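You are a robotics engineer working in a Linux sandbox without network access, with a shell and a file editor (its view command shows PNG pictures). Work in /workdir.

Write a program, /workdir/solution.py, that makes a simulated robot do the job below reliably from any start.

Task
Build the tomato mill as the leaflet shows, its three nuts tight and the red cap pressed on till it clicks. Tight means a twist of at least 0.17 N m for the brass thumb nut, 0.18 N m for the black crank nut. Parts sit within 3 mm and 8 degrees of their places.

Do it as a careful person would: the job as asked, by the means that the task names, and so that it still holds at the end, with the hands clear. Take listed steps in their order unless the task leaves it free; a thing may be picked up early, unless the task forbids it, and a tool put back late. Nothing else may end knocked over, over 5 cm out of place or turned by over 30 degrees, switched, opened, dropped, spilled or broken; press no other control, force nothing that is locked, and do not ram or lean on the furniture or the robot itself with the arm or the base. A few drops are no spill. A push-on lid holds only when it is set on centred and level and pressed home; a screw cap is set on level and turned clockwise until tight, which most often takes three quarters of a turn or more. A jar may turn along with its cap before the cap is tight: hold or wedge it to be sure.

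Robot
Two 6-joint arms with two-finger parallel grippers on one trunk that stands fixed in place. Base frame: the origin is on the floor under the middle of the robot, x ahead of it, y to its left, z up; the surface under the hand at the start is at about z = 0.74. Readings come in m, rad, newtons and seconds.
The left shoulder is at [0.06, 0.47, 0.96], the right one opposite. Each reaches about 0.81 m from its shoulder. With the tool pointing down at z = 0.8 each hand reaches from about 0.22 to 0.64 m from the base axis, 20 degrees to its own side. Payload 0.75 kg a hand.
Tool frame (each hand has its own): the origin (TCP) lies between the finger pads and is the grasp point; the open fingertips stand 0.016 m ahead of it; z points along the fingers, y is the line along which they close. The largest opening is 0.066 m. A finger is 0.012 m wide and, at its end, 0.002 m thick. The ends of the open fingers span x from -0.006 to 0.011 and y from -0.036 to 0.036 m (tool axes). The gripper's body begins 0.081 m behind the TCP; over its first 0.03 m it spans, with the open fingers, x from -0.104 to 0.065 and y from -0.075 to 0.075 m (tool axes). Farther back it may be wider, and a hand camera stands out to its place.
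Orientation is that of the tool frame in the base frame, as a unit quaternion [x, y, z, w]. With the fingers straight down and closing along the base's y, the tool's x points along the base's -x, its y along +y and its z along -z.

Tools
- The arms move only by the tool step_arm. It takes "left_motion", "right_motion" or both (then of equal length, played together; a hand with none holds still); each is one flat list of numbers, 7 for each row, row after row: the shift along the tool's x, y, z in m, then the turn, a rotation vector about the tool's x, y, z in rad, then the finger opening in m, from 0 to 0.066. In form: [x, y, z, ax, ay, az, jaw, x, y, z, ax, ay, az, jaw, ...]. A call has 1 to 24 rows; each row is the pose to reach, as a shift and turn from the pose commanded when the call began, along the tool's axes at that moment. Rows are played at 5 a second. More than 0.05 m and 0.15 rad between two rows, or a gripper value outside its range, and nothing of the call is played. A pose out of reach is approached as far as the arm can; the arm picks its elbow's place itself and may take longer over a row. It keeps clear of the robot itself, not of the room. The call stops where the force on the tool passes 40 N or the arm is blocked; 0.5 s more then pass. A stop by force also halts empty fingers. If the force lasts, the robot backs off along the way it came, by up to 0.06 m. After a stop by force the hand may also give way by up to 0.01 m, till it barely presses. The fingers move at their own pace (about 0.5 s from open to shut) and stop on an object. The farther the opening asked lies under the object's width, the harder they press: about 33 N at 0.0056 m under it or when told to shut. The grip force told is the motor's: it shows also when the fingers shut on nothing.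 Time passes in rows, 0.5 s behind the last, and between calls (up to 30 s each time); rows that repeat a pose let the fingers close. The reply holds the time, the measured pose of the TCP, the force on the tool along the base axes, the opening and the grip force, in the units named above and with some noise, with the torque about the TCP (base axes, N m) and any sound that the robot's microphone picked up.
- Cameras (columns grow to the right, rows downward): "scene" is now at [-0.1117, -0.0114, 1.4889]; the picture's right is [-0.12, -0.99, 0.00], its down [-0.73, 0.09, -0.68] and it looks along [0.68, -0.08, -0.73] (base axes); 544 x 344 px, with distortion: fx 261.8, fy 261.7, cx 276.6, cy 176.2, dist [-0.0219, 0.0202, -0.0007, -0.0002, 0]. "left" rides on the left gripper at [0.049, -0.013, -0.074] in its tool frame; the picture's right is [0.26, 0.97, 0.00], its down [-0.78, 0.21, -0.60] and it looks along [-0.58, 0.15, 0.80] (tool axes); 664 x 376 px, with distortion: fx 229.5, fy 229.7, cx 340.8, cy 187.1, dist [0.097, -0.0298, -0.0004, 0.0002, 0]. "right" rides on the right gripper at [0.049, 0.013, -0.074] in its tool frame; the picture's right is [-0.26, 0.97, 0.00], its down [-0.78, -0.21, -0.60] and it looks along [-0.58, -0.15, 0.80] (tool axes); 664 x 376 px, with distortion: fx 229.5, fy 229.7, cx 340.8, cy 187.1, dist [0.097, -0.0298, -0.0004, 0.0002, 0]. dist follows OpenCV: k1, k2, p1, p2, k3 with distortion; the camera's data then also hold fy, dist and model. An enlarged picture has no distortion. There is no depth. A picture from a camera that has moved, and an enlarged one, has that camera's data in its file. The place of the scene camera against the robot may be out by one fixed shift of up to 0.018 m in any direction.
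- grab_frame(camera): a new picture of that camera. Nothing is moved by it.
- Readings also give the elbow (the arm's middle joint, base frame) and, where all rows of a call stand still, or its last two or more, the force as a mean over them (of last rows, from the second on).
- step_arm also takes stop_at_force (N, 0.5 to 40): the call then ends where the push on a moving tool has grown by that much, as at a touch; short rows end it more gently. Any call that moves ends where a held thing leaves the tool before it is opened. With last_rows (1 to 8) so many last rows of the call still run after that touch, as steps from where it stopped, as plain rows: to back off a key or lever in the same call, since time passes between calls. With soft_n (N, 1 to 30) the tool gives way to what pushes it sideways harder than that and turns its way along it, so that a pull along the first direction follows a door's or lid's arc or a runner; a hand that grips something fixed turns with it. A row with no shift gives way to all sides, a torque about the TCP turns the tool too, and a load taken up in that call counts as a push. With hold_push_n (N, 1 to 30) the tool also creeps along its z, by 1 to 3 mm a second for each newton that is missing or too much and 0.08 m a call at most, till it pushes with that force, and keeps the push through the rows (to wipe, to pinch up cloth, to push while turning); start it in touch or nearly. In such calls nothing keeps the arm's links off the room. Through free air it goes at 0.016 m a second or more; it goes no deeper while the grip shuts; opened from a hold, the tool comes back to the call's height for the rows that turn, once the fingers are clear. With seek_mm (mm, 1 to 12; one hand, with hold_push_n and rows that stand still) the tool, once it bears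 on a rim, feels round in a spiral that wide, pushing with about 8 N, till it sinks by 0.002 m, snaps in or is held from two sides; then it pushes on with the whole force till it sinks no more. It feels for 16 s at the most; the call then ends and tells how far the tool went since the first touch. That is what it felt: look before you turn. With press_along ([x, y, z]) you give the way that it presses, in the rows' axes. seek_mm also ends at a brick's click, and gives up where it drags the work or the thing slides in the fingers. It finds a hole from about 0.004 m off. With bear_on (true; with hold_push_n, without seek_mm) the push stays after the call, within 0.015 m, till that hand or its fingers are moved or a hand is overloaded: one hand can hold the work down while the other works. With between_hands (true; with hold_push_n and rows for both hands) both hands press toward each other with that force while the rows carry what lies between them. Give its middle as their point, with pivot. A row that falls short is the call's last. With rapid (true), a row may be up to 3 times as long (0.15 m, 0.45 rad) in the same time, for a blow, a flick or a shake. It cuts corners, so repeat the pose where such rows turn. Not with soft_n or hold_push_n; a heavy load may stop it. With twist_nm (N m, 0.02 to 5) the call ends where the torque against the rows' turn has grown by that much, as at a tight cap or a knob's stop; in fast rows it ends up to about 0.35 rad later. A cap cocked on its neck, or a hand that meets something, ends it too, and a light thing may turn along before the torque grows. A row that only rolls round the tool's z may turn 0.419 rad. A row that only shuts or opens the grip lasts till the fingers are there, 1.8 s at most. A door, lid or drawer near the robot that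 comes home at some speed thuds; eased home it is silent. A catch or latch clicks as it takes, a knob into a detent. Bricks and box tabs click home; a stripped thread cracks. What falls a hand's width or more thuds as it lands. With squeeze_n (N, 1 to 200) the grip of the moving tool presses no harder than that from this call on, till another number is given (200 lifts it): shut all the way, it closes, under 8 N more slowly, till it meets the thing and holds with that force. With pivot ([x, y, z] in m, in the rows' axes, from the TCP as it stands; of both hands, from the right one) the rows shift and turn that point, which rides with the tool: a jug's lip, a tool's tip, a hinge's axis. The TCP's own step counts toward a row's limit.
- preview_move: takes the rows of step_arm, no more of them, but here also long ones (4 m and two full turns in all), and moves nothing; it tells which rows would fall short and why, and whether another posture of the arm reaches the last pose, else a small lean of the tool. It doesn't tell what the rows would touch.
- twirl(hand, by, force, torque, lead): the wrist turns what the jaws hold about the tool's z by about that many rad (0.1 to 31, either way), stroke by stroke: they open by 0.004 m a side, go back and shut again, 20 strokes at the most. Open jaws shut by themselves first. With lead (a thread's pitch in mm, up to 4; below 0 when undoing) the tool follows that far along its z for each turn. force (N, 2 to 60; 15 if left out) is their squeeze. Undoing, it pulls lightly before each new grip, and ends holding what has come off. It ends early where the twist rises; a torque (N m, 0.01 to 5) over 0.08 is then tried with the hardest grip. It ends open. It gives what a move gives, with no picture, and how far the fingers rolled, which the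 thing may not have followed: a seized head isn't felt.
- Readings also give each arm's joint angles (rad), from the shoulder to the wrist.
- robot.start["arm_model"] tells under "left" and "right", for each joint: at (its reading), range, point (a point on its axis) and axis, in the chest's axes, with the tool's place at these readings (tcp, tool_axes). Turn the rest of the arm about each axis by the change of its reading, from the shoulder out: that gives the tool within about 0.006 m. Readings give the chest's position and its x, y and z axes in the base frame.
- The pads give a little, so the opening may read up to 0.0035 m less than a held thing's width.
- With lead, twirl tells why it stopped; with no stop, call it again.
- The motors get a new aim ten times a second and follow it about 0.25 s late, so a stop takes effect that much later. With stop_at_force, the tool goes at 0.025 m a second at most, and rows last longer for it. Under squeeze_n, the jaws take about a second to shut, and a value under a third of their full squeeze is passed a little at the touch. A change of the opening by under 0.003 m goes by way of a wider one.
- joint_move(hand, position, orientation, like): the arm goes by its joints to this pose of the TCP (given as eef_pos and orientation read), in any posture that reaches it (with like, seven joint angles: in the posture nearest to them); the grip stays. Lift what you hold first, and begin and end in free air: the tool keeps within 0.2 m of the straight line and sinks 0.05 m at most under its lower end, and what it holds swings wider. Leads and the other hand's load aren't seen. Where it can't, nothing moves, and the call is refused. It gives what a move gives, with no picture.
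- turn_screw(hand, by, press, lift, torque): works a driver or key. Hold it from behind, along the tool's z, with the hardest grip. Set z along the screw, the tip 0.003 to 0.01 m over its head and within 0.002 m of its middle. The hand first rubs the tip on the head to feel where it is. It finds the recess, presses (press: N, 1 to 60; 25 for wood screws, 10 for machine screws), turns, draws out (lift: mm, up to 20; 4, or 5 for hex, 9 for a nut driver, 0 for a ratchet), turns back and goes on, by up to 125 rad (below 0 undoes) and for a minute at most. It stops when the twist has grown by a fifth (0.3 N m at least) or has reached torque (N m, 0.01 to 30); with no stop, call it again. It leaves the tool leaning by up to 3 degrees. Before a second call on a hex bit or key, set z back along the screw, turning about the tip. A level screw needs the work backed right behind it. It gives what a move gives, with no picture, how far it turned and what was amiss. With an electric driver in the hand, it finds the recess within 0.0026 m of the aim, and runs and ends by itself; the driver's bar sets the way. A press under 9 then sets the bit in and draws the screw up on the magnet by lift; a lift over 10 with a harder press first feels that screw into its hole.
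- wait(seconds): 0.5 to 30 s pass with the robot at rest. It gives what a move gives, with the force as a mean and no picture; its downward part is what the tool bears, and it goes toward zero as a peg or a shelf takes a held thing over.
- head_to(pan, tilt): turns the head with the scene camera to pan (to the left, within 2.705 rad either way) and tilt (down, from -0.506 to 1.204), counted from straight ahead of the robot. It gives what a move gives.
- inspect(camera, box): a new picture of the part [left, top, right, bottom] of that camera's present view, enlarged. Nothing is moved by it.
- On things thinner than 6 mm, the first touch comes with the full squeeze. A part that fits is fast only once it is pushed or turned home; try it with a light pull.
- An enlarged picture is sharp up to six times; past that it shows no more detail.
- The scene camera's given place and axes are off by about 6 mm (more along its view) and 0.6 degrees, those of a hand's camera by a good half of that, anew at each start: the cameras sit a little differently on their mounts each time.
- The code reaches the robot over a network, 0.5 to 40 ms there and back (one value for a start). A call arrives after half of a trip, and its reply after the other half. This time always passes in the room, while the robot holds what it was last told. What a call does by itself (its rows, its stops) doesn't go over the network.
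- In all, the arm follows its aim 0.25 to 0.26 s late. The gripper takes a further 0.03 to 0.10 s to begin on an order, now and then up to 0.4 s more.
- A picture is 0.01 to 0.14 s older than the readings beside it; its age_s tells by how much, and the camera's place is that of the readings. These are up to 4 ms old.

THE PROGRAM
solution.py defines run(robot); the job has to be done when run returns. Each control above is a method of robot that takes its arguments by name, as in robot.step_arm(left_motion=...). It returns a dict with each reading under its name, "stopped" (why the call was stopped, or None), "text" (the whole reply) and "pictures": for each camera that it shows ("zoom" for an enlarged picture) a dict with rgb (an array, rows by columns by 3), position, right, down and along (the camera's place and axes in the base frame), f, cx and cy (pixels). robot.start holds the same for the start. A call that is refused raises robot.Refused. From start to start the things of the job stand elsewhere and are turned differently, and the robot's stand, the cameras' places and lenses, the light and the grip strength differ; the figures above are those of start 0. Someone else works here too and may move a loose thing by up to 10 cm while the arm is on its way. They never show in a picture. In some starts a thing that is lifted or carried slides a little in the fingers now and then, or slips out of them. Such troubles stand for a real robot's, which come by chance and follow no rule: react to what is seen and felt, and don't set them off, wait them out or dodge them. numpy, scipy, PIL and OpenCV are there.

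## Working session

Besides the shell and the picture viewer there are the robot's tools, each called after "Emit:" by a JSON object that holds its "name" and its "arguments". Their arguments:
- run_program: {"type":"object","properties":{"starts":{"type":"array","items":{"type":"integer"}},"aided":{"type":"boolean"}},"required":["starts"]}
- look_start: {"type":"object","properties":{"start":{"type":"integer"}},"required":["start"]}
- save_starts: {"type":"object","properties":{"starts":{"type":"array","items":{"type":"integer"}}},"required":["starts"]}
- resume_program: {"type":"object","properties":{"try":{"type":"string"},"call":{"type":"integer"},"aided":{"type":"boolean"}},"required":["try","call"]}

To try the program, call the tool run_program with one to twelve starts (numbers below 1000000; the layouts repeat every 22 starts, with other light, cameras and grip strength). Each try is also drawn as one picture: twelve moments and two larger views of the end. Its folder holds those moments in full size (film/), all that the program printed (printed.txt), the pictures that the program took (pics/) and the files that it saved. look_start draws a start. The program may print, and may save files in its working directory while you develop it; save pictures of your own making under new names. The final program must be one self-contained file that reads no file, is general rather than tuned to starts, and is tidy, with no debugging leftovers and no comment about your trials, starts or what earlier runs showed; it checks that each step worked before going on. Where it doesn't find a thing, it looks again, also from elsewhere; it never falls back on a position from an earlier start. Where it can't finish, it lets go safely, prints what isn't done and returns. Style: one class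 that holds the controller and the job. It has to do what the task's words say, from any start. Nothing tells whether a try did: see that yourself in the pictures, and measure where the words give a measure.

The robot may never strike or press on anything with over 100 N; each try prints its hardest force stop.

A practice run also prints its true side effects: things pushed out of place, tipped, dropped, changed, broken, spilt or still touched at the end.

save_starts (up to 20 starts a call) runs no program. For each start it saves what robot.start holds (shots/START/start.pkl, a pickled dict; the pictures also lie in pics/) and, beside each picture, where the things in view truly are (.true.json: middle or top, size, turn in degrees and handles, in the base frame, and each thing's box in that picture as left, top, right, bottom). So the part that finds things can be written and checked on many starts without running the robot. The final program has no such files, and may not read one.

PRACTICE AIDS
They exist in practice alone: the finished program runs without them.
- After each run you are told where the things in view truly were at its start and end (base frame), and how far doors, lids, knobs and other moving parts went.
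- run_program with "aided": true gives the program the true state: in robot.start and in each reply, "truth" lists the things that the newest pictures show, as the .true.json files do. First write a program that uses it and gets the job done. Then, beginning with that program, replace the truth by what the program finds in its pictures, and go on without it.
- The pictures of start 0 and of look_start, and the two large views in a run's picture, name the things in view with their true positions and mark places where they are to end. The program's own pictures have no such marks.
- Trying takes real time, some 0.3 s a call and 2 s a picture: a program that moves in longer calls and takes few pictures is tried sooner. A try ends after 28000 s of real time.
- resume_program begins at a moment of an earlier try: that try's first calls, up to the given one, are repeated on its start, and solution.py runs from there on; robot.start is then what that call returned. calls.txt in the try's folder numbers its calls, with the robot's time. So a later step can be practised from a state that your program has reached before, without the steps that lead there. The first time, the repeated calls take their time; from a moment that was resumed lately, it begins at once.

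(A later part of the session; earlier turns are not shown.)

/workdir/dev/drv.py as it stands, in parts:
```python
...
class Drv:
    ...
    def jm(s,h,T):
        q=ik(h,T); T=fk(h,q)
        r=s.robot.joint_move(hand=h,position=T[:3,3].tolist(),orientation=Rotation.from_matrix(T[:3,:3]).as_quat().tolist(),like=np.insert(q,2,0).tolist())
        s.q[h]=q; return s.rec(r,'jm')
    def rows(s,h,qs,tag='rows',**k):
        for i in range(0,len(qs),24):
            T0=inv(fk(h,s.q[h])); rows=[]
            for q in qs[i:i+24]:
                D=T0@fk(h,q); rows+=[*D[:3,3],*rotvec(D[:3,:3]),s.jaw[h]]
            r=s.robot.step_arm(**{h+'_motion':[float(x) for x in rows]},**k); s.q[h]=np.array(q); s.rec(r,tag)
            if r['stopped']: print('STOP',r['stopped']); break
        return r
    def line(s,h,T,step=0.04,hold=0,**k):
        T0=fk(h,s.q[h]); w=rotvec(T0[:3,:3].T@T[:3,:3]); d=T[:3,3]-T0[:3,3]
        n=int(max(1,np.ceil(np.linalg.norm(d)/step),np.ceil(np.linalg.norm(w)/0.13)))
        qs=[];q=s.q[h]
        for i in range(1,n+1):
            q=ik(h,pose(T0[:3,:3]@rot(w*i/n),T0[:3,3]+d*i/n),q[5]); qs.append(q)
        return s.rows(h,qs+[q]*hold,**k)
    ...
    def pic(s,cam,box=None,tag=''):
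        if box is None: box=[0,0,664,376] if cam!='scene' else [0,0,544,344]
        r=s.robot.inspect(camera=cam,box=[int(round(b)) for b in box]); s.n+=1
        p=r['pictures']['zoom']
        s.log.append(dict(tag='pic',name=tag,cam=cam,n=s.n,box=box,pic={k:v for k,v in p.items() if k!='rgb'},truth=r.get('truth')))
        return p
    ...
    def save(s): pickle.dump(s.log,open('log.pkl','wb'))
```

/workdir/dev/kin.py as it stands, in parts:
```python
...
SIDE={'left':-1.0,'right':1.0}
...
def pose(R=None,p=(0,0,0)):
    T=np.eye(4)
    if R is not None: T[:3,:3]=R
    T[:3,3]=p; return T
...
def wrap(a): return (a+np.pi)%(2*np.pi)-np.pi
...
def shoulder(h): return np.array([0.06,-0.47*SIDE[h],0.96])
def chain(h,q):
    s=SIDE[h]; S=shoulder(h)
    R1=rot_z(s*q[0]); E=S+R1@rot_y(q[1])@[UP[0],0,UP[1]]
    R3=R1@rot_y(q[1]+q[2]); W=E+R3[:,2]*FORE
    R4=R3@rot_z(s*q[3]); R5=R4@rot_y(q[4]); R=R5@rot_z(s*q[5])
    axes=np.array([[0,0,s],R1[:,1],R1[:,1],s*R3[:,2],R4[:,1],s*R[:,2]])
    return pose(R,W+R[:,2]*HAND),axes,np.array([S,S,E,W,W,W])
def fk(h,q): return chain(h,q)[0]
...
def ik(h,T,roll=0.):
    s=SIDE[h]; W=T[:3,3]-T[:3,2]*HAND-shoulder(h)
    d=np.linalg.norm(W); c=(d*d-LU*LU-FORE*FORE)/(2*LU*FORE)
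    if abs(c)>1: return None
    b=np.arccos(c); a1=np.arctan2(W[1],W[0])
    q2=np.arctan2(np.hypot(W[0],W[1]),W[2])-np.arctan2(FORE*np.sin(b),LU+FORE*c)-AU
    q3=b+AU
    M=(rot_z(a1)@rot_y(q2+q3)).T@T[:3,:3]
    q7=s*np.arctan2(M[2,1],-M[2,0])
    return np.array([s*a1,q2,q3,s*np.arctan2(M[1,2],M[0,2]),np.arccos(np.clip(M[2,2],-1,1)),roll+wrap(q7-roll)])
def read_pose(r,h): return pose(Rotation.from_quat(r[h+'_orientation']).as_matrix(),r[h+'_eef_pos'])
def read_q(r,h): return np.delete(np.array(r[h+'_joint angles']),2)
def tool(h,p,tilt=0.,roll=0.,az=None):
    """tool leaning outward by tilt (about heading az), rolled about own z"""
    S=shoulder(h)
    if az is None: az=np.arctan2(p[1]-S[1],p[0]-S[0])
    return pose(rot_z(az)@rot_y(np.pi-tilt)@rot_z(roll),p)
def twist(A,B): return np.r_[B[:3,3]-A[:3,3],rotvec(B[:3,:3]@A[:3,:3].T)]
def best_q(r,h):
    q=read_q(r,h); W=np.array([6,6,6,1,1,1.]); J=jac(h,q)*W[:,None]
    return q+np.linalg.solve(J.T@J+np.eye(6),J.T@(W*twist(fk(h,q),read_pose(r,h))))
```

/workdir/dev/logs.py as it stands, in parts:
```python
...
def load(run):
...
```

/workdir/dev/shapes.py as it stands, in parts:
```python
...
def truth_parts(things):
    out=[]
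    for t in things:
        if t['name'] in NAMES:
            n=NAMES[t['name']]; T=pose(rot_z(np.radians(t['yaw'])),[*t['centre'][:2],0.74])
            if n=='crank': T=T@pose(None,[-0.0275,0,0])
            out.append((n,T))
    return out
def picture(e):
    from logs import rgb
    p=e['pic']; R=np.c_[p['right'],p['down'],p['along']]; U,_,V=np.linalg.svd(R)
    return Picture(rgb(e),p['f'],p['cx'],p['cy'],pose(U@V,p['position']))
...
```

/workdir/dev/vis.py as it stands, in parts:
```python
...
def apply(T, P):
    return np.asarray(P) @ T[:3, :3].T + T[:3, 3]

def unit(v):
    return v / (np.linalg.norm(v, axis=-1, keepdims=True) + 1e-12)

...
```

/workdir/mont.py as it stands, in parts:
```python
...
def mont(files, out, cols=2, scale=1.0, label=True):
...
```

View /workdir/start0/pics/000_scene.png

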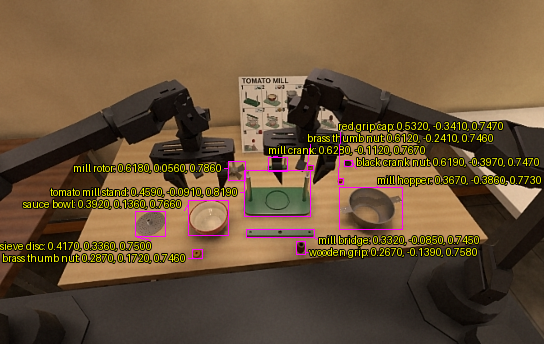

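```bash
cd /workdir; cat dev/t5.py dev/t3.py dev/logs.py mont.py; cat solution.py | head -40; python -c "
import json
for s in range(20):
    t=json.load(open(f'shots/{s}/pics/'+[f for f in __import__('os').listdir(f'shots/{s}/pics') if 'scene.true' in f][0]))
    t=t if isinstance(t,list) else t.get('things')
    print(s,[(x['name'].split()[-1],x['centre'][:2],x['yaw']) for x in t if 'stand' in x['name']], [x['name'] for x in t if x['name'].split()[-1] not in 'stand bowl hopper disc rotor bridge crank grip nut cap'])
"
```

```text
import sys; sys.path.insert(0,'/workdir/dev'); sys.path.insert(0,'/workdir')
from logs import *; from ba import *
np.set_printoptions(linewidth=220,suppress=True,precision=1)
def gravity(h,q):
    T,a,p=chain(h,q); S,E,W=p[1],p[2],p[3]
    ms=[(0.8,(S+E)/2+(E-S)*0.15,1),(0.75,(E+W)/2,3),(0.12,W+T[:3,2]*0.04,4),(0.65,apply(T,[-0.012,0,-0.095]),5)]
    return np.array([sum(np.cross(c-p[j],[0,0,-9.81*m])@a[j] for m,c,k in ms if k>=j) for j in range(6)])
def design(h,q,groups):
    T,a,p=chain(h,q); J=jac(h,q); cols=[]
    tw=lambda w,c:np.r_[np.cross(w,T[:3,3]-c),w]
    for g in groups:
        if g=='q': cols+=list(J.T*0.01745)
        if g=='g': t=gravity(h,q); cols+=[J[:,j]*t[j]*0.01745 for j in(1,2,4)]
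        if g=='g4': t=gravity(h,q); cols+=[J[:,j]*t[j]*0.01745 for j in(3,5)]
        if g=='base': cols+=[np.r_[e*.001,0,0,0] for e in np.eye(3)]
        if g=='baser': cols+=[tw(e*0.01745,p[0]) for e in np.eye(3)[:2]]
        if g=='tool': cols+=[np.r_[e*.001,0,0,0] for e in T[:3,:3].T]
        if g=='toolr': cols+=[np.r_[0,0,0,e*.01745] for e in T[:3,:2].T]
        if g=='len': cols+=[np.r_[unit(p[2]-p[1])*.001,0,0,0],np.r_[unit(p[3]-p[2])*.001,0,0,0]]
        if g=='wr': cols+=[np.r_[e*.001,0,0,0] for e in(a[4],np.cross(a[4],T[:3,2]))]+[tw(np.cross(a[4],T[:3,2])*.01745,p[3])]
        if g=='gain': cols+=list(J.T*0.01745*(q-[.7,.2,1.5,0,1.3,0])[:,None])
    return np.array(cols).T
if __name__=='__main__':
  data=[]
  for run in ['006_start0','006_start3','006_start8','006_start10']:
    R=pickle.load(open(f'/workdir/dev/{run}.pkl','rb'))
    for h in SIDE:
        data.append((h,[(ik(h,v['read'],v['e']['state']['cmd'][h][5]),v['screen']) for v in R['views'] if v['e']['name']=='calib' and v['e']['cam']==h and v['share']>0.7]))
  for groups in (['q'],['q','g'],['q','g','tool','toolr'],['q','g','g4','tool','toolr'],['q','g','tool','toolr','base'],['q','g','tool','toolr','wr'],['q','g','tool','toolr','gain'],['q','g','tool','toolr','len','base','baser','wr']):
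    print(groups); 
    for h,D in data:
        W=np.array([1000,1000,1000,200,200,200.]); x=0
        A=np.vstack([design(h,q,groups)*W[:,None] for q,T in D]); x=np.zeros(A.shape[1])
        for it in range(3):
            b=[];A=[]
            for q,T in D:
                F=fk(h,q+x[:6]*0.01745); A.append(design(h,q+x[:6]*0.01745,groups)*W[:,None]); b.append(np.r_[T[:3,3]-F[:3,3],rotvec(T[:3,:3]@F[:3,:3].T)]*W+A[-1][:,:6]@x[:6])
            A=np.vstack(A); b=np.concatenate(b); x=np.linalg.solve(A.T@A+np.eye(len(x))*0.01,A.T@b)
        r=(b-A@x).reshape(-1,6)
        if len(groups) in (2,4) and 'g4' not in groups: print('  ',h[0],'%.2fmm %.2fdeg'%(r[:,:3].std(),np.degrees(r[:,3:].std()/200)),x)
        else: print('  %.2f/%.2f'%(r[:,:3].std(),np.degrees(r[:,3:].std()/200)),end='')
    print()
import sys; sys.path.insert(0,'/workdir/dev'); sys.path.insert(0,'/workdir')
from logs import *; from ba import *; from mont import mont
def handeye(pic,h,o):
    keep=pic.eye; pic.eye=mount(h); piv=pic.eye[:3,3].copy(); prior=np.diag([.003]*3+[.005]*3)**2; best=None; b=[(fingers(o),np.eye(4))]
    for sc,sh in slide(pic,b,40):
        d=pic.eye[:3,:2]@sh*0.09/pic.f
        for dz in(-.005,0,.005):
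            x,info,share=fit([pic],b,piv,prior,(),(12,8,6,4,3,2),np.r_[d+pic.eye[:3,2]*dz,0,0,0])
            if best is None or share>best[0]: best=(share,x)
    pic.eye=keep
    return inv(nudged(np.eye(4),best[1],piv))@mount(h),best[0]
def solve(run):
    L,P=load(run); out=[]
    truth={}
    for e in P:
        for t in e['truth'] or []: truth.setdefault((t['name'],tuple(t['centre'])),t)
    tp=truth_parts(truth.values())
    tp=[(n,T) for n,T in tp]
    parts=[(make(n),T) for n,T in tp if n not in('rotor',)]
    HE={}
    for h in SIDE:
        c=[handeye(picture(e),h,0.066) for e in P if e['cam']==h and e['name'].split()[0] in('calib','full')][:4]
        X=np.array([a[:3,3] for a,s in c]); HE[h]=max(c,key=lambda a:a[1])[0]; print(run,h,((X.mean(0)-mount(h)[:3,3])*1000).round(1),(X.std(0)*1000).round(2))
    last=None
    for e in P:
        k=e['name'].split()[0]; pic=picture(e); h=e['cam']
        if k in('calib','wig','full','all'):
            if h!='scene':
                Tr=pic.eye@inv(mount(h)); pic.eye=Tr@HE[h]; scr=[(fingers(0.066),Tr)]
            else: scr=[]
            piv=pic.eye[:3,3]+pic.eye[:3,2]*(0.09 if h!='scene' else 0); prior=np.diag([.01]*3+[.06]*3)**2; best=None
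            for sc,sh in slide(pic,parts,50,scr,4):
              for rz in (-0.04,0,0.04):
                w=pic.eye[:3,:3]@np.array([-sh[1],sh[0],0])/pic.f*1.3+rz*pic.eye[:3,2]
                x,info,share=fit([pic],parts,piv,prior,scr,(20,12,8,6,4,3,2),np.r_[0,0,0,w])
                if best is None or share>best[2]: best=(x,info,share)
            C=inv(nudged(np.eye(4),best[0],piv)); last=dict(C=C,share=best[2],info=best[1],eye=C@pic.eye,screen=None if h=='scene' else C@Tr,read=None if h=='scene' else Tr)
        elif h!='scene' and k!='close' or k=='gripper': continue
        out.append(dict(e=e,**last))
    return dict(views=out,tp=tp,HE=HE)
if __name__=='__main__':
    for run in sys.argv[1:]:
        R=solve(run); pickle.dump(R,open(f'/workdir/dev/{run}.pkl','wb'))
        print(np.round([v['share'] for v in R['views'] if v['e']['name'].split()[0] in('calib','full','all')],2))
import pickle, cv2, numpy as np, json, glob
def load(run):
    L=pickle.load(open(f'/workdir/runs/{run}/log.pkl','rb')); last=None; pics=[]
    files=sorted(glob.glob(f'/workdir/runs/{run}/pics/*_zoom.png'),key=lambda f:int(f.split('/')[-1].split('_')[0]))
    for e in L:
        if e['tag']=='pic':
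            e['file']=files[len(pics)]; e['state']=last; pics.append(e)
        else: last=e
    assert len(pics)==len(files)
    return L,pics
def rgb(e): return cv2.imread(e['file'])[:,:,::-1].copy()
import sys, cv2, numpy as np
def mont(files, out, cols=2, scale=1.0, label=True):
    ims=[cv2.imread(f) if isinstance(f,str) else f for f in files]
    ims=[cv2.resize(i,None,fx=scale,fy=scale,interpolation=cv2.INTER_CUBIC if scale>1 else cv2.INTER_AREA) for i in ims]
    h=max(i.shape[0] for i in ims); w=max(i.shape[1] for i in ims)
    rows=(len(ims)+cols-1)//cols
    M=np.zeros((rows*h,cols*w,3),np.uint8)
    for k,i in enumerate(ims):
        y,x=k//cols*h,k%cols*w
        M[y:y+i.shape[0],x:x+i.shape[1]]=i
        if label and isinstance(files[k],str): cv2.putText(M,files[k].split('/')[-1][:-4],(x+3,y+12),0,0.4,(0,255,255),1)
    cv2.imwrite(out,M)
if __name__=='__main__':
    mont(sys.argv[4:],sys.argv[1],int(sys.argv[2]),float(sys.argv[3]))
import sys; sys.path.insert(0,'/workdir/dev')
from drv import *
np.set_printoptions(linewidth=200,suppress=True,precision=1)
def run(robot):
    d=Drv(robot); out=open('out.txt','w')
    def P(*a): print(*a,file=out)
    for h in SIDE: d.jm(h,tool(h,[0.25,-0.45*SIDE[h],1.05]))
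    for h,p,tilt,roll in [('right',[0.36,-0.03,0.98],0.0,0.5),('left',[0.40,0.3,0.98],0.4,-1.0)]:
        q=ik(h,tool(h,p,tilt,roll)); d.jm(h,fk(h,q)); P(h,q)
        sg=np.array([1,1,-1,1,1,1.])
        def go(seq): return (best_q(d.rows(h,[q+x for x in seq]),h)-q)
        Z=np.zeros(6); A=0.04*sg
        a=go([A,A,A,A/2,A/4,Z,Z,Z]); b=go([-A,-A,-A,-A/2,-A/4,Z,Z,Z]); f=(a-b)/2*sg; sag=(a+b)/2
        P('f',f*1000,'sag',sag*1000)
        a=go([A,A,A,Z]); b=go([-A,-A,-A,Z]); P('fast f',(a-b)/2*sg*1000,'sag',(a+b)/2*1000)
        for k in range(3): P(' creep',(best_q(d.rec(robot.wait(seconds=3),'w'),h)-q-sag)*1000)
        for per in (1,2):
          for amp in (1.0,1.4,2.0,3.0):
            res=[]
            for s0 in(1,-1):
                for s1 in (1,-1):
                    if per==2 and s1<0: continue
                    seq=[s0*A]*2+[Z]*2+[s1*amp*f*sg*(-1)**(i//per) for i in range(8)]+[Z]
                    res.append((go(seq)-sag)*sg*1000)
            P('per',per,'amp',amp,*res)
        for name,amps in [('lin',np.linspace(3,0.8,8)),('lin',np.linspace(2.2,0.9,6)),('lin',np.linspace(2.2,0.9,12))]:
            res=[]
            for s0 in(1,-1):
                for s1 in(1,-1):
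                    seq=[s0*A]*2+[Z]*2+[s1*a*f*sg*(-1)**i for i,a in enumerate(amps)]+[Z]
                    res.append((go(seq)-sag)*sg*1000)
            P(name,len(amps),*res)
        d.jm(h,tool(h,[0.25,-0.45*SIDE[h],1.05]))
    d.save(); out.close()
0 [('stand', [0.459, -0.091], -96.0)] []
1 [('stand', [0.461, -0.147], -75.0)] []
2 [('stand', [0.456, -0.065], 93.0)] ['tomato mill leaflet']
3 [('stand', [0.446, -0.003], -95.0)] []
4 [('stand', [0.468, -0.053], -82.0)] ['tomato mill leaflet']
5 [('stand', [0.468, 0.038], 89.0)] []
6 [('stand', [0.531, -0.205], -10.0)] []
7 [('stand', [0.475, -0.126], 0.0)] ['tomato mill leaflet']
8 [('stand', [0.539, 0.039], 131.0)] []
9 [('stand', [0.453, 0.063], 96.0)] []
10 [('stand', [0.433, -0.099], -11.0)] []
11 [('stand', [0.423, -0.202], 179.0)] []
12 [('stand', [0.418, -0.058], -84.0)] []
13 [('stand', [0.525, 0.263], -150.0)] []
14 [('stand', [0.457, 0.055], -90.0)] []
15 [('stand', [0.468, -0.165], -106.0)] []
16 [('stand', [0.392, 0.028], -89.0)] ['tomato mill leaflet']
17 [('stand', [0.461, -0.057], -88.0)] []
18 [('stand', [0.398, 0.05], -90.0)] ['tomato mill leaflet']
19 [('stand', [0.445, -0.093], -88.0)] []
```

```bash
cd /workdir; cat > dev/ctl.py <<'EOF'
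from drv import *
from vis import apply, unit
def gravity(h,q):
    T,a,p=chain(h,q); S,E,W=p[1],p[2],p[3]
    ms=[(0.8,(S+E)/2+(E-S)*0.15,1),(0.75,(E+W)/2,3),(0.12,W+T[:3,2]*0.04,4),(0.65,apply(T,[-0.012,0,-0.095]),5)]
    return np.array([sum(np.cross(c-p[j],[0,0,-9.81*m])@a[j] for m,c,k in ms if k>=j) for j in range(6)])
EOF
cat > solution.py <<'EOF'
import sys; sys.path.insert(0,'/workdir/dev')
from ctl import *
from shapes import truth_parts
np.set_printoptions(linewidth=200,suppress=True,precision=1)
def run(robot):
    d=Drv(robot); out=open('out.txt','w')
    def P(*a): print(*a,file=out,flush=True)
    for h in SIDE: d.jm(h,tool(h,[0.25,-0.45*SIDE[h],1.05]))
    st=[T for n,T in truth_parts(robot.start['truth']) if n=='stand'][0]
    posts=[apply(st,[s*0.094,0,0.065]) for s in(1,-1)]
    h,p=min(((h,p) for h in SIDE for p in posts),key=lambda a:np.linalg.norm(a[1]-shoulder(a[0])))
    # slow staircase on each joint to see the dead band
    q=ik(h,tool(h,[0.36,-0.15*SIDE[h],1.0],0.1,0.3)); d.jm(h,fk(h,q))
    for sg in (np.array([1,1,-1,1,1,1.]),):
        for a in [4,8,12,16,20,24,26,28,29,30,26,22,18,14,10,6,2,-2,-6,-8,-9,-10]:
            r=d.rows(h,[q+sg*a*0.001]*2); P(a,(best_q(r,h)-q)*sg*1000,(read_q(r,h)-q)*sg*1000,r['clock'])
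    P('G',gravity(h,q))
    T=tool(h,p+[0,0,0.01],1.0)
    d.jm(h,pose(None,[0,0,0.12])@T@pose(None,[0,0,-0.06])); d.line(h,T@pose(None,[0,0,-0.06])); d.line(h,T@pose(None,[0,0,0.012]),step=0.02,hold=2)
    d.pic(h)
    d.jaw[h]=0; r=d.rows(h,[d.q[h]]*5); P(r['text'])
    T=fk(h,d.q[h]); u=unit(np.r_[(shoulder(h)-p)[:2],0])
    for k in range(1,11):
        r=d.line(h,pose(None,u*0.01*k)@T,step=0.005,hold=1); P(k,(read_pose(r,h)-T)[:3,3]*1000,r[h+'_contact_force'],r[h+'_opening'],r['stopped'])
        if r['stopped']: break
    d.pic(h)
    T=fk(h,d.q[h])
    for k in range(1,6):
        r=d.line(h,pose(None,[0,0,0.01*k])@T,step=0.005,hold=1); P('up',k,(read_pose(r,h)-T)[:3,3]*1000,r[h+'_contact_force'],r[h+'_opening'],r['stopped'])
        if r['stopped']: break
    d.pic('scene')
    d.line(h,T,step=0.01)
    d.jaw[h]=0.066; d.rows(h,[d.q[h]]*4); d.line(h,T@pose(None,[0,0,-0.08]))
    d.save(); out.close()
EOF
```

```text
(no output)
```

Emit:
{"name": "run_program", "arguments": {"starts": [0], "aided": true}}

```text
start 0: the program ran to its end; ended at 57 s after 50 calls; force stops 0; side effects: none; picture: runs/009_start0/film.png
truly, at the start (base frame, m): tomato mill stand middle [0.459, -0.091, 0.819], turned -96.0 degrees; sauce bowl middle [0.392, 0.136, 0.766], turned -88.0 degrees; mill hopper middle [0.367, -0.386, 0.773], turned -83.0 degrees; sieve disc middle [0.417, 0.336, 0.75], turned 123.0 degrees; mill rotor middle [0.618, 0.056, 0.786], turned -159.0 degrees; mill bridge middle [0.332, -0.085, 0.745], turned -96.0 degrees; mill crank middle [0.628, -0.112, 0.767], turned -90.0 degrees; wooden grip middle [0.267, -0.139, 0.758], turned -94.0 degrees; brass thumb nut middle [0.287, 0.172, 0.746], turned 144.0 degrees; brass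 thumb nut middle [0.612, -0.241, 0.746], turned -87.0 degrees; black crank nut middle [0.619, -0.397, 0.747], turned 97.0 degrees; red grip cap middle [0.532, -0.341, 0.747], turned 61.0 degrees
truly, at the end (base frame, m): tomato mill stand middle [0.46, -0.091, 0.819], turned -96.0 degrees; sauce bowl middle [0.392, 0.136, 0.766], turned -88.0 degrees; mill hopper middle [0.367, -0.386, 0.773], turned -83.0 degrees; sieve disc middle [0.417, 0.336, 0.75], turned 123.0 degrees; mill rotor middle [0.618, 0.056, 0.786], turned -159.0 degrees; mill bridge middle [0.332, -0.085, 0.745], turned -96.0 degrees; mill crank middle [0.628, -0.112, 0.767], turned -90.0 degrees; wooden grip middle [0.267, -0.139, 0.758], turned -94.0 degrees; brass thumb nut middle [0.287, 0.172, 0.746], turned 144.0 degrees; brass thumb nut middle [0.612, -0.241, 0.746], turned -87.0 degrees; black crank nut middle [0.619, -0.397, 0.747], turned 97.0 degrees; red grip cap middle [0.532, -0.341, 0.747], turned 61.0 degrees
STOP stopped in row 3 (right hand): the arm was blocked; the commanded pose is now the measured one
```

```bash
cd /workdir; cat runs/009_start0/out.txt; ls runs/009_start0/pics; python mont.py v/a.png 2 0.8 runs/009_start0/pics/*zoom.png
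```

```text
4 [ -4.1  10.8 -13.4   2.8   5.9  -5.1] [ -4.6   9.9 -13.1   2.    6.4  -5. ] 6.1
8 [  3.9  13.4 -11.9   7.2   5.4   0.1] [  4.4  13.9 -12.1   7.    6.4   0. ] 7.1
12 [ 7.6 19.2 -5.3  8.2 11.6  4.8] [ 8.4 18.9 -5.1  9.  11.4  4. ] 8.0
16 [10.  27.9  7.  15.2 23.1  6.8] [ 9.4 27.9  6.9 16.  23.4  7. ] 9.0
20 [15.1 27.8  6.6 14.9 23.1 11.9] [15.4 27.9  6.9 16.  23.4 12. ] 9.9
24 [17.7 35.3 13.5 22.9 28.9 14.7] [18.4 34.9 13.9 23.  29.4 14. ] 10.9
26 [19.5 35.9 14.1 23.5 25.  18.5] [20.4 34.9 13.9 24.  25.4 18. ] 11.9
28 [23.  36.3 14.1 24.2 25.9 21.7] [23.4 36.9 13.9 24.  25.4 21. ] 12.8
29 [23.9 36.6 14.4 24.5 28.  24.1] [23.4 36.9 13.9 24.  29.4 23. ] 13.8
30 [24.2 36.6 14.6 24.2 28.  25.2] [23.4 36.9 13.9 24.  29.4 25. ] 14.7
26 [24.7 37.2 15.7 24.  28.4 25.6] [25.4 36.9 15.9 24.  29.4 25. ] 15.7
22 [24.7 37.2 15.8 21.4 29.4 24.8] [25.4 36.9 15.9 21.  30.4 25. ] 16.6
18 [21.  37.3 15.7 19.9 22.2 20.1] [22.4 36.9 15.9 19.  22.4 19. ] 17.5
14 [17.9 37.7 15.9 19.1 22.4 16.2] [18.4 36.9 15.9 19.  22.4 16. ] 18.5
10 [15.6 36.9  9.1  8.9 15.  12.7] [15.4 36.9  8.9  9.  15.4 12. ] 19.4
6 [13.5 34.9  5.8  5.2  9.   9.5] [13.4 34.9  5.9  5.   9.4  9. ] 20.4
2 [ 6.4 33.3  3.8  4.3  8.6  3.6] [ 6.4 32.9  3.9  5.   8.4  4. ] 21.3
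-2 [ 2.5 27.6 -0.8  1.4  5.8 -0.1] [ 2.4 27.9 -1.1  2.   6.4  0. ] 22.2
-6 [-1.5 25.5 -3.3 -1.6  1.6 -2.3] [-0.6 25.9 -3.1 -2.   1.4 -3. ] 23.2
-8 [-3.9 22.3 -8.4 -3.7 -4.1 -4.3] [-4.6 22.9 -8.1 -5.  -4.6 -5. ] 24.1
-9 [-3.9 21.6 -9.1 -3.7 -4.2 -4.3] [-4.6 20.9 -8.1 -5.  -4.6 -5. ] 25.1
-10 [ -5.   16.5 -12.2  -6.6  -6.1  -6.5] [ -4.6  16.9 -12.1  -7.   -5.6  -7. ] 26.0
G [0.  5.9 3.5 0.  0.1 0. ]
clock: 34.9
left_eef_pos: [0.2493, 0.4499, 1.0465]
left_orientation: [0.051, 0.999, 0.001, -0.01]
left_contact_force: [1.2, -0.8, 0.7]
left_mean force: [0.75, -0.48, 0.03]
left_ft_torque: [-0.01, 0.01, 0.06]
left_opening: 0.066
left_grip_force: 0.0
left_joint angles: [0.105, -0.548, 0.0, 2.122, 0.0, 1.588, 0.003]
left_elbow: [-0.0449, 0.481, 1.2471]
right_eef_pos: [0.4563, -0.1819, 0.902]
right_orientation: [-0.304, 0.828, 0.143, 0.449]
right_contact_force: [-2.8, -11.4, 5.7]
right_mean force: [-2.31, -9.25, 4.97]
right_ft_torque: [-0.22, -0.1, 0.27]
right_opening: 0.0
right_grip_force: 25.6
right_joint angles: [0.613, 0.229, 0.0, 2.192, 2.991, 0.262, -3.067]
right_elbow: [0.1629, -0.397, 1.239]
right joints allow a turn about the tool's z of: [6.109, 0.0]
chest position: [-0.0002, -0.0003, 0.96]
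chest axes: [[1.0, 0.0, 0.0002], [0.0, 1.0, 0.0002], [-0.0002, -0.0002, 1.0]]
head pan, tilt: [-0.12, 0.819]
stops so far: 1
1 [-13.   -0.1  87.2] [2.9, 2.8, -1.8] 0.0 None
2 [-21.   -6.   88.2] [2.8, 3.2, -3.2] 0.0 None
3 [-29.  -11.7  89.5] [3.1, 2.6, -2.1] 0.0 None
4 [-37.4 -18.   89.9] [3.7, 2.1, -1.9] 0.0 None
5 [-45.1 -23.4  90.2] [3.3, 2.1, -2.0] 0.0 None
6 [-52.7 -29.5  90.1] [1.7, 2.2, -1.7] 0.0 None
7 [-59.7 -36.1  91. ] [3.3, 1.1, -0.4] 0.0 None
8 [-68.1 -42.8  91.7] [3.2, 3.2, -2.3] 0.0 None
9 [-75.8 -48.6  91.6] [3.3, 3.4, -1.0] 0.0 None
10 [-83.5 -55.8  93. ] [3.1, 2.1, -2.3] 0.0 None
up 1 [-4.7  1.6 99.5] [1.4, 0.9, -3.4] 0.0 None
up 2 [ -5.8   0.4 107.5] [0.3, 1.4, -3.3] 0.0 None
up 3 [ -5.4   0.7 117.7] [0.0, -0.3, -3.3] 0.0 None
up 4 [ -6.2  -0.2 127.4] [-0.1, 0.2, -3.7] 0.0 None
up 5 [ -6.    0.5 137.6] [-0.1, -0.1, -3.2] 0.0 None
000_left.json
000_left.png
000_right.json
000_right.png
000_scene.json
000_scene.png
034_zoom.json
034_zoom.png
048_zoom.json
048_zoom.png
055_zoom.json
055_zoom.png
```

View /workdir/v/a.png

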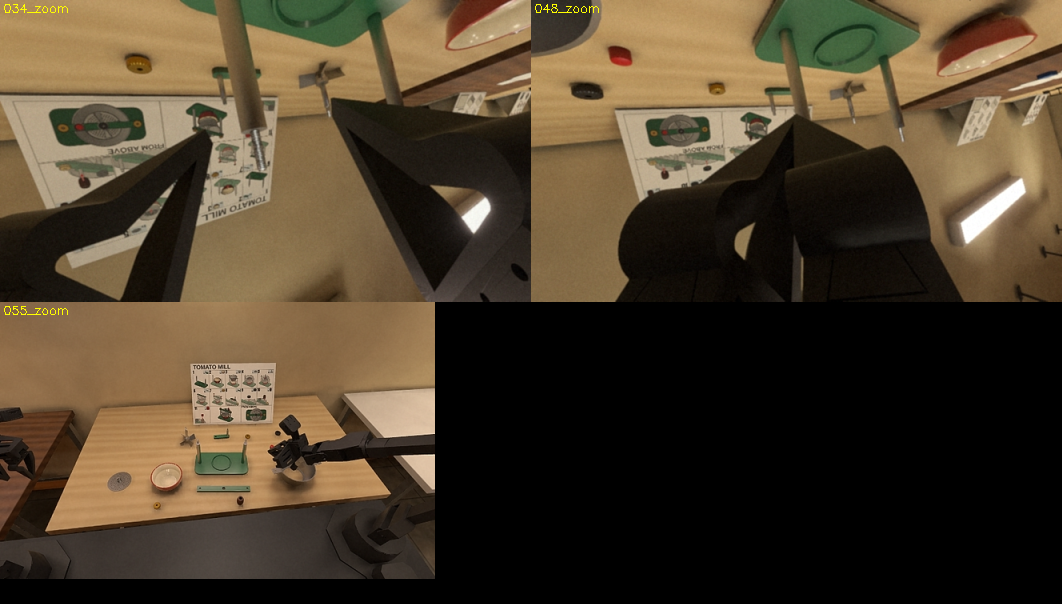

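```bash
cd /workdir; python - <<'EOF'
import re
s=open('dev/kin.py').read()
s=s.replace("""    q7=s*np.arctan2(M[2,1],-M[2,0])
    return np.array([s*a1,q2,q3,s*np.arctan2(M[1,2],M[0,2]),np.arccos(np.clip(M[2,2],-1,1)),roll+wrap(q7-roll)])""",
"""    g=1. if M[0,2]>=0 else -1.
    q7=s*np.arctan2(g*M[2,1],-g*M[2,0])
    return np.array([s*a1,q2,q3,s*np.arctan2(g*M[1,2],g*M[0,2]),g*np.arccos(np.clip(M[2,2],-1,1)),roll+wrap(q7-roll)])""")
open('dev/kin.py','w').write(s)
EOF
cat > solution.py <<'EOF'
import sys; sys.path.insert(0,'/workdir/dev')
from ctl import *
from shapes import truth_parts
np.set_printoptions(linewidth=200,suppress=True,precision=1)
def run(robot):
    d=Drv(robot); out=open('out.txt','w')
    def P(*a): print(*a,file=out,flush=True)
    for h in SIDE: d.jm(h,tool(h,[0.25,-0.45*SIDE[h],1.05]))
    st=[T for n,T in truth_parts(robot.start['truth']) if n=='stand'][0]
    posts=[apply(st,[s*0.094,0,0.065]) for s in(1,-1)]
    h,p=min(((h,p) for h in SIDE for p in posts),key=lambda a:np.linalg.norm(a[1]-shoulder(a[0])))
    q=ik(h,tool(h,[0.36,-0.15*SIDE[h],1.0],0.1,0.3)); T0=fk(h,q); d.jm(h,T0)
    def show(tag,r): P(tag,(best_q(r,h)-d.q[h])*1000,twist(fk(h,d.q[h]),read_pose(r,h))*1000)
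    for i in range(8): show('hold',d.rows(h,[q]*2))
    for i in range(16): show('x%d'%i,d.rows(h,[ik(h,pose(None,[0.001*(i+1)+0.01,0,0])@T0)]*2))
    for i in range(4): show('hold',d.rows(h,[d.q[h]]*2))
    q=d.q[h]
    for i in range(14): show('w%d'%i,d.rows(h,[q+np.array([-.015-0.002*i,0,0,0,0,0])]*2))
    T=tool(h,p+[0,0,0.01],0.75)
    d.jm(h,pose(None,[0,0,0.12])@T@pose(None,[0,0,-0.06])); d.line(h,T@pose(None,[0,0,-0.06])); d.line(h,T@pose(None,[0,0,0.012]),step=0.02,hold=2)
    d.pic(h)
    d.jaw[h]=0; r=d.rows(h,[d.q[h]]*5); P(r[h+'_opening'])
    T=fk(h,d.q[h]); u=unit(np.r_[(shoulder(h)-p)[:2],0])
    for k in range(1,11):
        r=d.line(h,pose(None,u*0.01*k)@T,step=0.005,hold=1); P(k,(read_pose(r,h)-T)[:3,3]*1000,r[h+'_contact_force'],r[h+'_opening'],r['stopped'])
        if r['stopped']: break
    d.pic(h)
    T=fk(h,d.q[h])
    for k in range(1,6):
        r=d.line(h,pose(None,[0,0,0.01*k])@T,step=0.005,hold=1); P('up',k,(read_pose(r,h)-T)[:3,3]*1000,r[h+'_contact_force'],r[h+'_opening'],r['stopped'])
        if r['stopped']: break
    d.pic('scene')
    d.line(h,T,step=0.01)
    d.jaw[h]=0.066; d.rows(h,[d.q[h]]*4); d.line(h,T@pose(None,[0,0,-0.08]))
    d.save(); out.close()
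EOF
```

```text
(no output)
```

Emit:
{"name": "run_program", "arguments": {"starts": [0], "aided": true}}

```text
start 0: the program ran to its end; ended at 74 s after 70 calls; force stops 1, the hardest at 40 N; side effects: none; picture: runs/010_start0/film.png
truly, at the start (base frame, m): tomato mill stand middle [0.459, -0.091, 0.819], turned -96.0 degrees; sauce bowl middle [0.392, 0.136, 0.766], turned -88.0 degrees; mill hopper middle [0.367, -0.386, 0.773], turned -83.0 degrees; sieve disc middle [0.417, 0.336, 0.75], turned 123.0 degrees; mill rotor middle [0.618, 0.056, 0.786], turned -159.0 degrees; mill bridge middle [0.332, -0.085, 0.745], turned -96.0 degrees; mill crank middle [0.628, -0.112, 0.767], turned -90.0 degrees; wooden grip middle [0.267, -0.139, 0.758], turned -94.0 degrees; brass thumb nut middle [0.287, 0.172, 0.746], turned 144.0 degrees; brass thumb nut middle [0.612, -0.241, 0.746], turned -87.0 degrees; black crank nut middle [0.619, -0.397, 0.747], turned 97.0 degrees; red grip cap middle [0.532, -0.341, 0.747], turned 61.0 degrees
truly, at the end (base frame, m): tomato mill stand middle [0.41, -0.154, 0.819], turned -108.0 degrees; sauce bowl middle [0.392, 0.136, 0.766], turned -88.0 degrees; mill hopper middle [0.367, -0.386, 0.773], turned -83.0 degrees; sieve disc middle [0.417, 0.336, 0.75], turned 123.0 degrees; mill rotor middle [0.618, 0.056, 0.786], turned -159.0 degrees; mill bridge middle [0.327, -0.084, 0.745], turned -100.0 degrees; mill crank middle [0.628, -0.112, 0.767], turned -90.0 degrees; wooden grip middle [0.267, -0.139, 0.758], turned -94.0 degrees; brass thumb nut middle [0.287, 0.172, 0.746], turned 144.0 degrees; brass thumb nut middle [0.612, -0.241, 0.746], turned -87.0 degrees; black crank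 nut middle [0.619, -0.397, 0.747], turned 97.0 degrees; red grip cap middle [0.532, -0.341, 0.747], turned 61.0 degrees
STOP stopped in row 4 (right hand): the force on the tool passed its limit at 40 N (the readings are from after the stop); the commanded pose is now the measured one
```

```bash
cd /workdir; cat runs/010_start0/out.txt; python mont.py v/a.png 2 0.8 runs/010_start0/pics/*zoom.png
```

```text
hold [-2.5  8.8 13.5  0.7  7.8 -8.3] [ -2.5  -4.   -8.3 -21.   19.9   4.9]
hold [-2.5  8.9 13.2  0.7  7.8 -8.3] [ -2.4  -3.9  -8.2 -21.   19.9   4.9]
hold [-2.3  8.9 12.4  0.7  7.8 -8.2] [ -2.3  -3.6  -7.9 -21.   19.9   4.9]
hold [-2.1  8.8 12.3 -0.   6.4 -7. ] [ -2.1  -3.5  -7.8 -20.5  18.    4.8]
hold [-2.   8.9 12.1  0.   6.4 -6.9] [ -2.1  -3.4  -7.8 -20.5  18.    4.8]
hold [-2.   8.9 11.8  0.   6.3 -6.9] [ -2.   -3.3  -7.7 -20.5  18.    4.8]
hold [-1.8  9.  11.7  0.1  6.3 -6.9] [ -2.   -3.2  -7.7 -20.5  18.    4.8]
hold [-1.9  9.5 11.2  0.1  6.2 -6.9] [ -1.9  -3.1  -7.7 -20.5  18.    4.8]
x0 [ 5.1  8.5 16.  -1.7  2.6  4. ] [ -4.2  -1.6  -8.8 -20.4  18.2   0.4]
x1 [ 6.5  9.  14.7 -1.8  4.   5.1] [ -4.6  -1.1  -8.7 -20.4  18.2   0.4]
x2 [ 6.6  9.4 12.8 -2.   5.1  4.1] [ -4.4  -0.9  -8.3 -20.4  18.1   2.4]
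x3 [ 8.1  8.7 14.8 -2.7  4.7  5.7] [ -5.2  -0.8  -8.6 -22.4  17.6   2.3]
x4 [ 7.3  9.2 14.6 -2.7  4.6  4.7] [ -4.8  -0.9  -8.8 -22.4  17.6   2.3]
x5 [ 6.7  9.4 12.9 -3.2  5.1  4.2] [ -4.3  -1.   -8.3 -22.4  17.6   2.3]
x6 [ 5.7 10.3 10.9 -3.1  6.6  3.6] [ -3.9  -1.1  -8.1 -22.4  17.6   2.3]
x7 [ 6.8  9.  14.1 -3.1  5.   3.9] [ -4.6  -1.1  -8.5 -22.4  17.6   2.3]
x8 [ 5.7  9.3 15.4 -2.9  4.6  3.7] [ -4.4  -1.6  -9.1 -22.9  19.5   2.3]
x9 [ 6.4  9.3 14.4 -3.5  4.4  4. ] [ -4.3  -1.2  -8.8 -22.4  17.6   2.3]
x10 [ 5.   9.6 15.7 -3.3  3.5  4. ] [ -4.1  -1.7  -9.4 -22.3  17.6   0.3]
x11 [ 6.9  9.6 14.7 -3.6  4.1  4.9] [ -4.5  -1.   -9.1 -22.4  17.6   2.3]
x12 [ 5.2  9.9 12.9 -3.5  5.4  4.3] [ -3.9  -1.4  -8.6 -22.3  17.6   0.3]
x13 [ 6.2 10.9 13.2 -3.2  4.3  4.6] [ -4.1  -1.   -9.2 -22.4  17.6   2.3]
x14 [ 7.5  8.7 15.5 -3.4  4.   6.1] [ -4.8  -1.   -8.9 -22.4  17.6   2.3]
x15 [ 6.9  9.9 14.3 -3.3  4.8  4.5] [ -4.6  -1.1  -9.2 -22.4  17.6   2.3]
hold [ 6.4 10.6 13.5 -3.   4.9  4.3] [ -4.4  -1.   -9.2 -22.4  17.6   2.3]
hold [ 6.3 10.8 12.8 -3.1  5.2  4.2] [ -4.3  -1.   -9.1 -22.4  17.6   2.3]
hold [ 6.2 11.  12.4 -3.1  5.   4.2] [ -4.1  -0.9  -9.  -22.4  17.6   2.3]
hold [ 6.1 11.2 11.6 -3.1  4.9  4.1] [ -3.8  -0.7  -8.8 -22.4  17.6   2.3]
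w0 [ 5.8 11.6 10.7 -1.4 -4.5  2.4] [ -2.6   0.9  -8.6 -13.9  12.    3.3]
w1 [ 5.9 11.7 10.5 -0.9 -5.   2.6] [ -2.5   1.1  -8.6 -11.9  12.6   2.9]
w2 [ 4.9 11.9 10.8 -0.8 -5.1  1.6] [ -2.2   0.8  -8.8 -11.8  12.7   3. ]
w3 [ 3.5 12.2 10.5  0.9 -3.5  1.7] [ -2.2   0.3  -8.8 -12.1  14.7   1.2]
w4 [ 4.2 12.1 10.2  0.8 -3.4  1.3] [ -2.4   0.6  -8.6 -12.2  14.8   2.7]
w5 [ 4.4 12.4 10.5  0.9 -3.6  1.4] [ -2.5   0.6  -8.9 -12.1  14.9   2.8]
w6 [ 4.5 12.7 10.2  1.  -3.8 -0.6] [ -2.4   0.8  -8.9 -12.1  14.9   4.8]
w7 [ 3.1 12.6 10.2  2.1 -3.7 -4.4] [ -2.1   0.5  -8.9 -12.   14.9   6.8]
w8 [ 5.  12.7 10.4  2.1 -3.8 -4.5] [ -2.8   1.1  -9.  -12.   14.9   8.8]
w9 [ 3.  12.8  9.8  4.4 -2.4 -2.7] [ -2.5   0.7  -8.9 -10.3  17.5   5.1]
w10 [ 2.  13.2  9.9  4.7  1.5 -2.1] [ -2.8  -0.1  -9.2 -13.1  21.1   2.7]
w11 [ 4.2 13.1 10.   2.5  1.3 -3.8] [ -3.2   0.4  -9.2 -14.6  18.7   6.5]
w12 [ 6.  12.9 10.5  2.5  0.3 -3.9] [ -3.7   1.   -9.2 -14.6  18.7   8.5]
w13 [ 4.8 12.5 10.8  2.9 -0.6 -2.5] [ -3.4   0.6  -9.2 -12.   17.3   6.7]
0.0148
1 [-6.6 -5.5 -8.2] [10.7, 7.4, 0.6] 0.0148 None
2 [-14.9  -9.   -8. ] [11.9, 9.6, -1.4] 0.0146 None
3 [-23.7 -13.2  -8. ] [11.7, 9.6, -1.7] 0.0146 None
4 [-32.7 -18.8  -8.1] [11.8, 10.7, -2.3] 0.0148 None
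5 [-41.3 -24.7  -7.8] [11.3, 10.5, -2.1] 0.0148 None
6 [-49.5 -30.4  -7.6] [11.5, 10.1, -3.3] 0.0148 None
7 [-57.5 -36.3  -7.4] [10.8, 10.4, -2.9] 0.0148 None
8 [-65.5 -42.5  -7.1] [10.4, 10.8, -3.5] 0.0148 None
9 [-73.3 -48.2  -7. ] [11.1, 9.6, -2.9] 0.0148 None
10 [-81.2 -54.4  -6.9] [10.9, 10.2, -4.4] 0.0148 None
up 1 [-7.5  0.2 -5.6] [7.9, 7.3, -17.4] 0.0148 None
up 2 [-12.   -3.8  -2.8] [6.6, 6.8, -21.2] 0.0148 None
up 3 [-12.8  -4.5   5.3] [6.0, 6.3, -20.5] 0.0148 None
up 4 [-14.   -5.2  14. ] [5.8, 5.7, -22.0] 0.0148 None
up 5 [-15.4  -6.7  22.3] [2.4, 2.6, -18.4] 0.014 None
```

View /workdir/v/a.png

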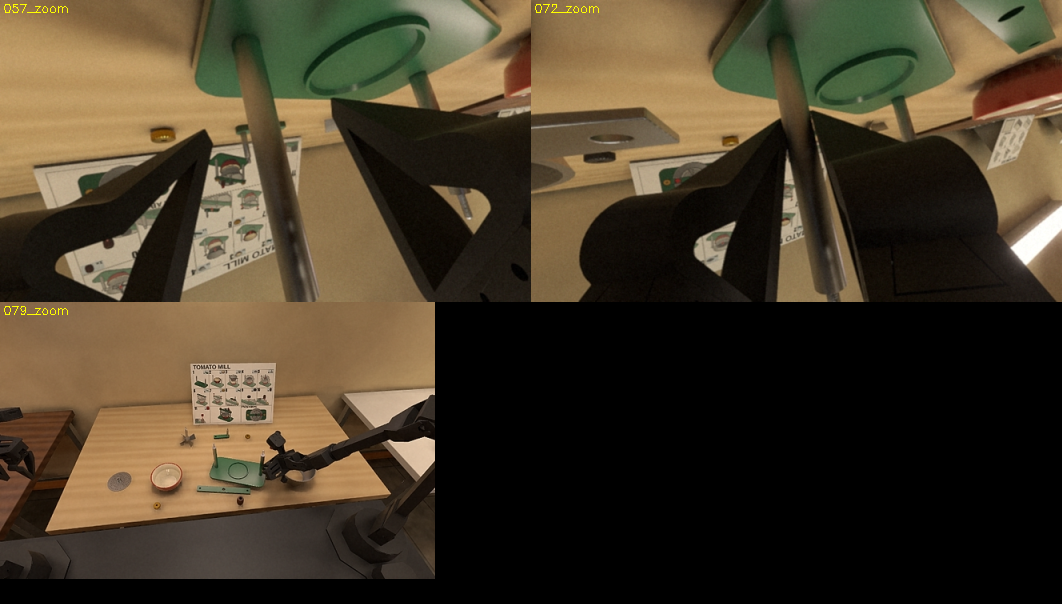

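```bash
cd /workdir; python - <<'EOF'
import sys; sys.path.insert(0,'dev')
from logs import *; from shapes import *
L,P=load('006_start0')
for e in P[:60:6]:
    p=e['pic']; print(e['cam'],e['name'],np.round(e['box']),round(p['f']),round(p['cx']),round(p['cy']),np.round(p['along'],3), None if e['cam']=='scene' else (inv(read_pose(e['state']['r'],e['cam']))@picture(e).eye)[:3,2].round(3))
import pickle
s=pickle.load(open('shots/0/start.pkl','rb')); print(s.keys()); print({k:v for k,v in s['pictures']['left'].items() if k!='rgb'})
EOF
python dev/t5.py | sed -n 3,22p; du -sh runs; df -h /workdir | tail -1
```

```text
scene all [  0   0 544 344] 261 276 177 [ 0.621 -0.001 -0.784] None
scene mill bridge [256. 179. 349. 238.] 1526 120 -16 [ 0.621 -0.001 -0.784] None
scene red grip cap [322. 133. 413. 191.] 1552 -269 257 [ 0.621 -0.001 -0.784] None
left calib [  0   0 664 376] 241 343 187 [ 0.819 -0.113 -0.562] [-0.576  0.155  0.803]
left wig [  0   0 664 376] 241 343 187 [ 0.627  0.199 -0.753] [-0.577  0.153  0.802]
left calib [  0   0 664 376] 241 343 187 [-0.032 -0.715 -0.698] [-0.576  0.154  0.803]
left calib [  0   0 664 376] 241 343 187 [ 0.264  0.013 -0.964] [-0.578  0.153  0.802]
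right wig [  0   0 664 376] 241 343 187 [ 0.26   0.511 -0.819] [-0.578 -0.151  0.802]
right wig [  0   0 664 376] 241 343 187 [ 0.681  0.031 -0.732] [-0.577 -0.152  0.802]
right calib [  0   0 664 376] 241 343 187 [ 0.578 -0.247 -0.778] [-0.575 -0.153  0.804]
dict_keys(['stopped', 'text', 'clock', 'left_eef_pos', 'left_orientation', 'left_contact_force', 'left_ft_torque', 'left_opening', 'left_grip_force', 'left_joint angles', 'left_elbow', 'right_eef_pos', 'right_orientation', 'right_contact_force', 'right_ft_torque', 'right_opening', 'right_grip_force', 'right_joint angles', 'right_elbow', 'chest position', 'chest axes', 'head pan, tilt', 'pictures', 'arm_model'])
{'position': array([0.2268, 0.0772, 1.1378]), 'right': array([-0.251 ,  0.9678,  0.0206]), 'down': array([0.7833, 0.1905, 0.5917]), 'along': array([ 0.5687,  0.1646, -0.8058]), 'f': 229.5, 'cx': 340.8, 'cy': 187.1, 'fy': 229.7, 'dist': array([ 0.097 , -0.0298, -0.0004,  0.0002,  0.    ]), 'model': 'radial', 'age_s': 0.089}
['q', 'g']
   l 1.10mm 0.19deg [-1.5 -0.4  0.3  4.2 -0.3 -3.  -0.   0.1 -0.3]
   r 1.94mm 0.39deg [ 0.7 -3.3  3.9  1.4 -4.4  2.8  0.2 -0.4 -1.3]
   l 1.13mm 0.18deg [ 0.6  0.4 -1.4 -1.3 -0.1 -0.8 -0.   0.4 -1.3]
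   r 0.84mm 0.12deg [-1.1 -1.2  1.2  3.5 -1.1  1.2  0.1 -0.1  0.5]
   l 1.21mm 0.17deg [ 0.3 -0.7 -4.2 -0.2 -1.1  1.2  0.   1.4 -1.9]
   r 1.18mm 0.28deg [ 0.1 -1.6 -4.   1.4 -1.4  4.4  0.1  1.6 -3.1]
   l 0.89mm 0.19deg [-1.1 -0.3  3.6  2.1  0.8  0.1  0.  -1.1  0.7]
   r 1.32mm 0.27deg [ 1.7 -1.   2.7 -2.5 -2.   1.6  0.1 -0.6 -1. ]

['q', 'g', 'tool', 'toolr']
   l 0.90mm 0.17deg [-1.5 -0.8  0.4  4.2 -0.2 -3.   0.   0.2 -0.3 -1.1 -0.1  1.7 -0.1  0. ]
   r 1.72mm 0.34deg [ 0.6 -3.4  2.4  1.3 -4.4  2.7  0.3 -0.  -0.5  1.1  1.8  1.2 -0.2 -0.1]
   l 0.83mm 0.16deg [ 0.6 -0.3 -0.6 -1.4 -0.1 -0.7  0.   0.1 -0.  -1.5 -0.1  3.1  0.1  0.1]
   r 0.79mm 0.12deg [-1.1 -1.4  1.4  3.5 -1.   1.2  0.1 -0.2  0.4 -0.5 -0.   1.  -0.1 -0. ]
   l 1.19mm 0.16deg [ 0.3 -0.6 -4.5 -0.2 -1.2  1.2  0.   1.5 -2.1  0.1 -0.2 -0.4 -0.   0.1]
   r 0.88mm 0.16deg [ 0.  -1.8 -2.7  1.4 -1.5  4.4  0.1  1.2 -1.8 -0.5  1.3  2.7  0.3 -0.2]
   l 0.62mm 0.18deg [-1.1 -0.4  3.7  2.1  0.9  0.   0.  -1.1  0.7  0.3  1.1  0.7  0.  -0.1]
   r 0.98mm 0.19deg [ 1.7 -1.2  2.8 -2.5 -1.7  1.6  0.1 -0.7  0.3  1.2  1.1  2.3  0.1 -0.2]

202M	runs
/dev/vda        252G  1.6G   80G   2% /
```

```bash
cd /workdir; python - <<'EOF'
import cv2,glob
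from mont import mont
ims=[]
for s in (6,8,11,13):
    f=glob.glob(f'shots/{s}/pics/*scene.png')[0]; im=cv2.imread(f)[110:300,40:520]; ims.append(im)
mont(ims,'v/a.png',2,1.3)
EOF
```

```text
(no output)
```

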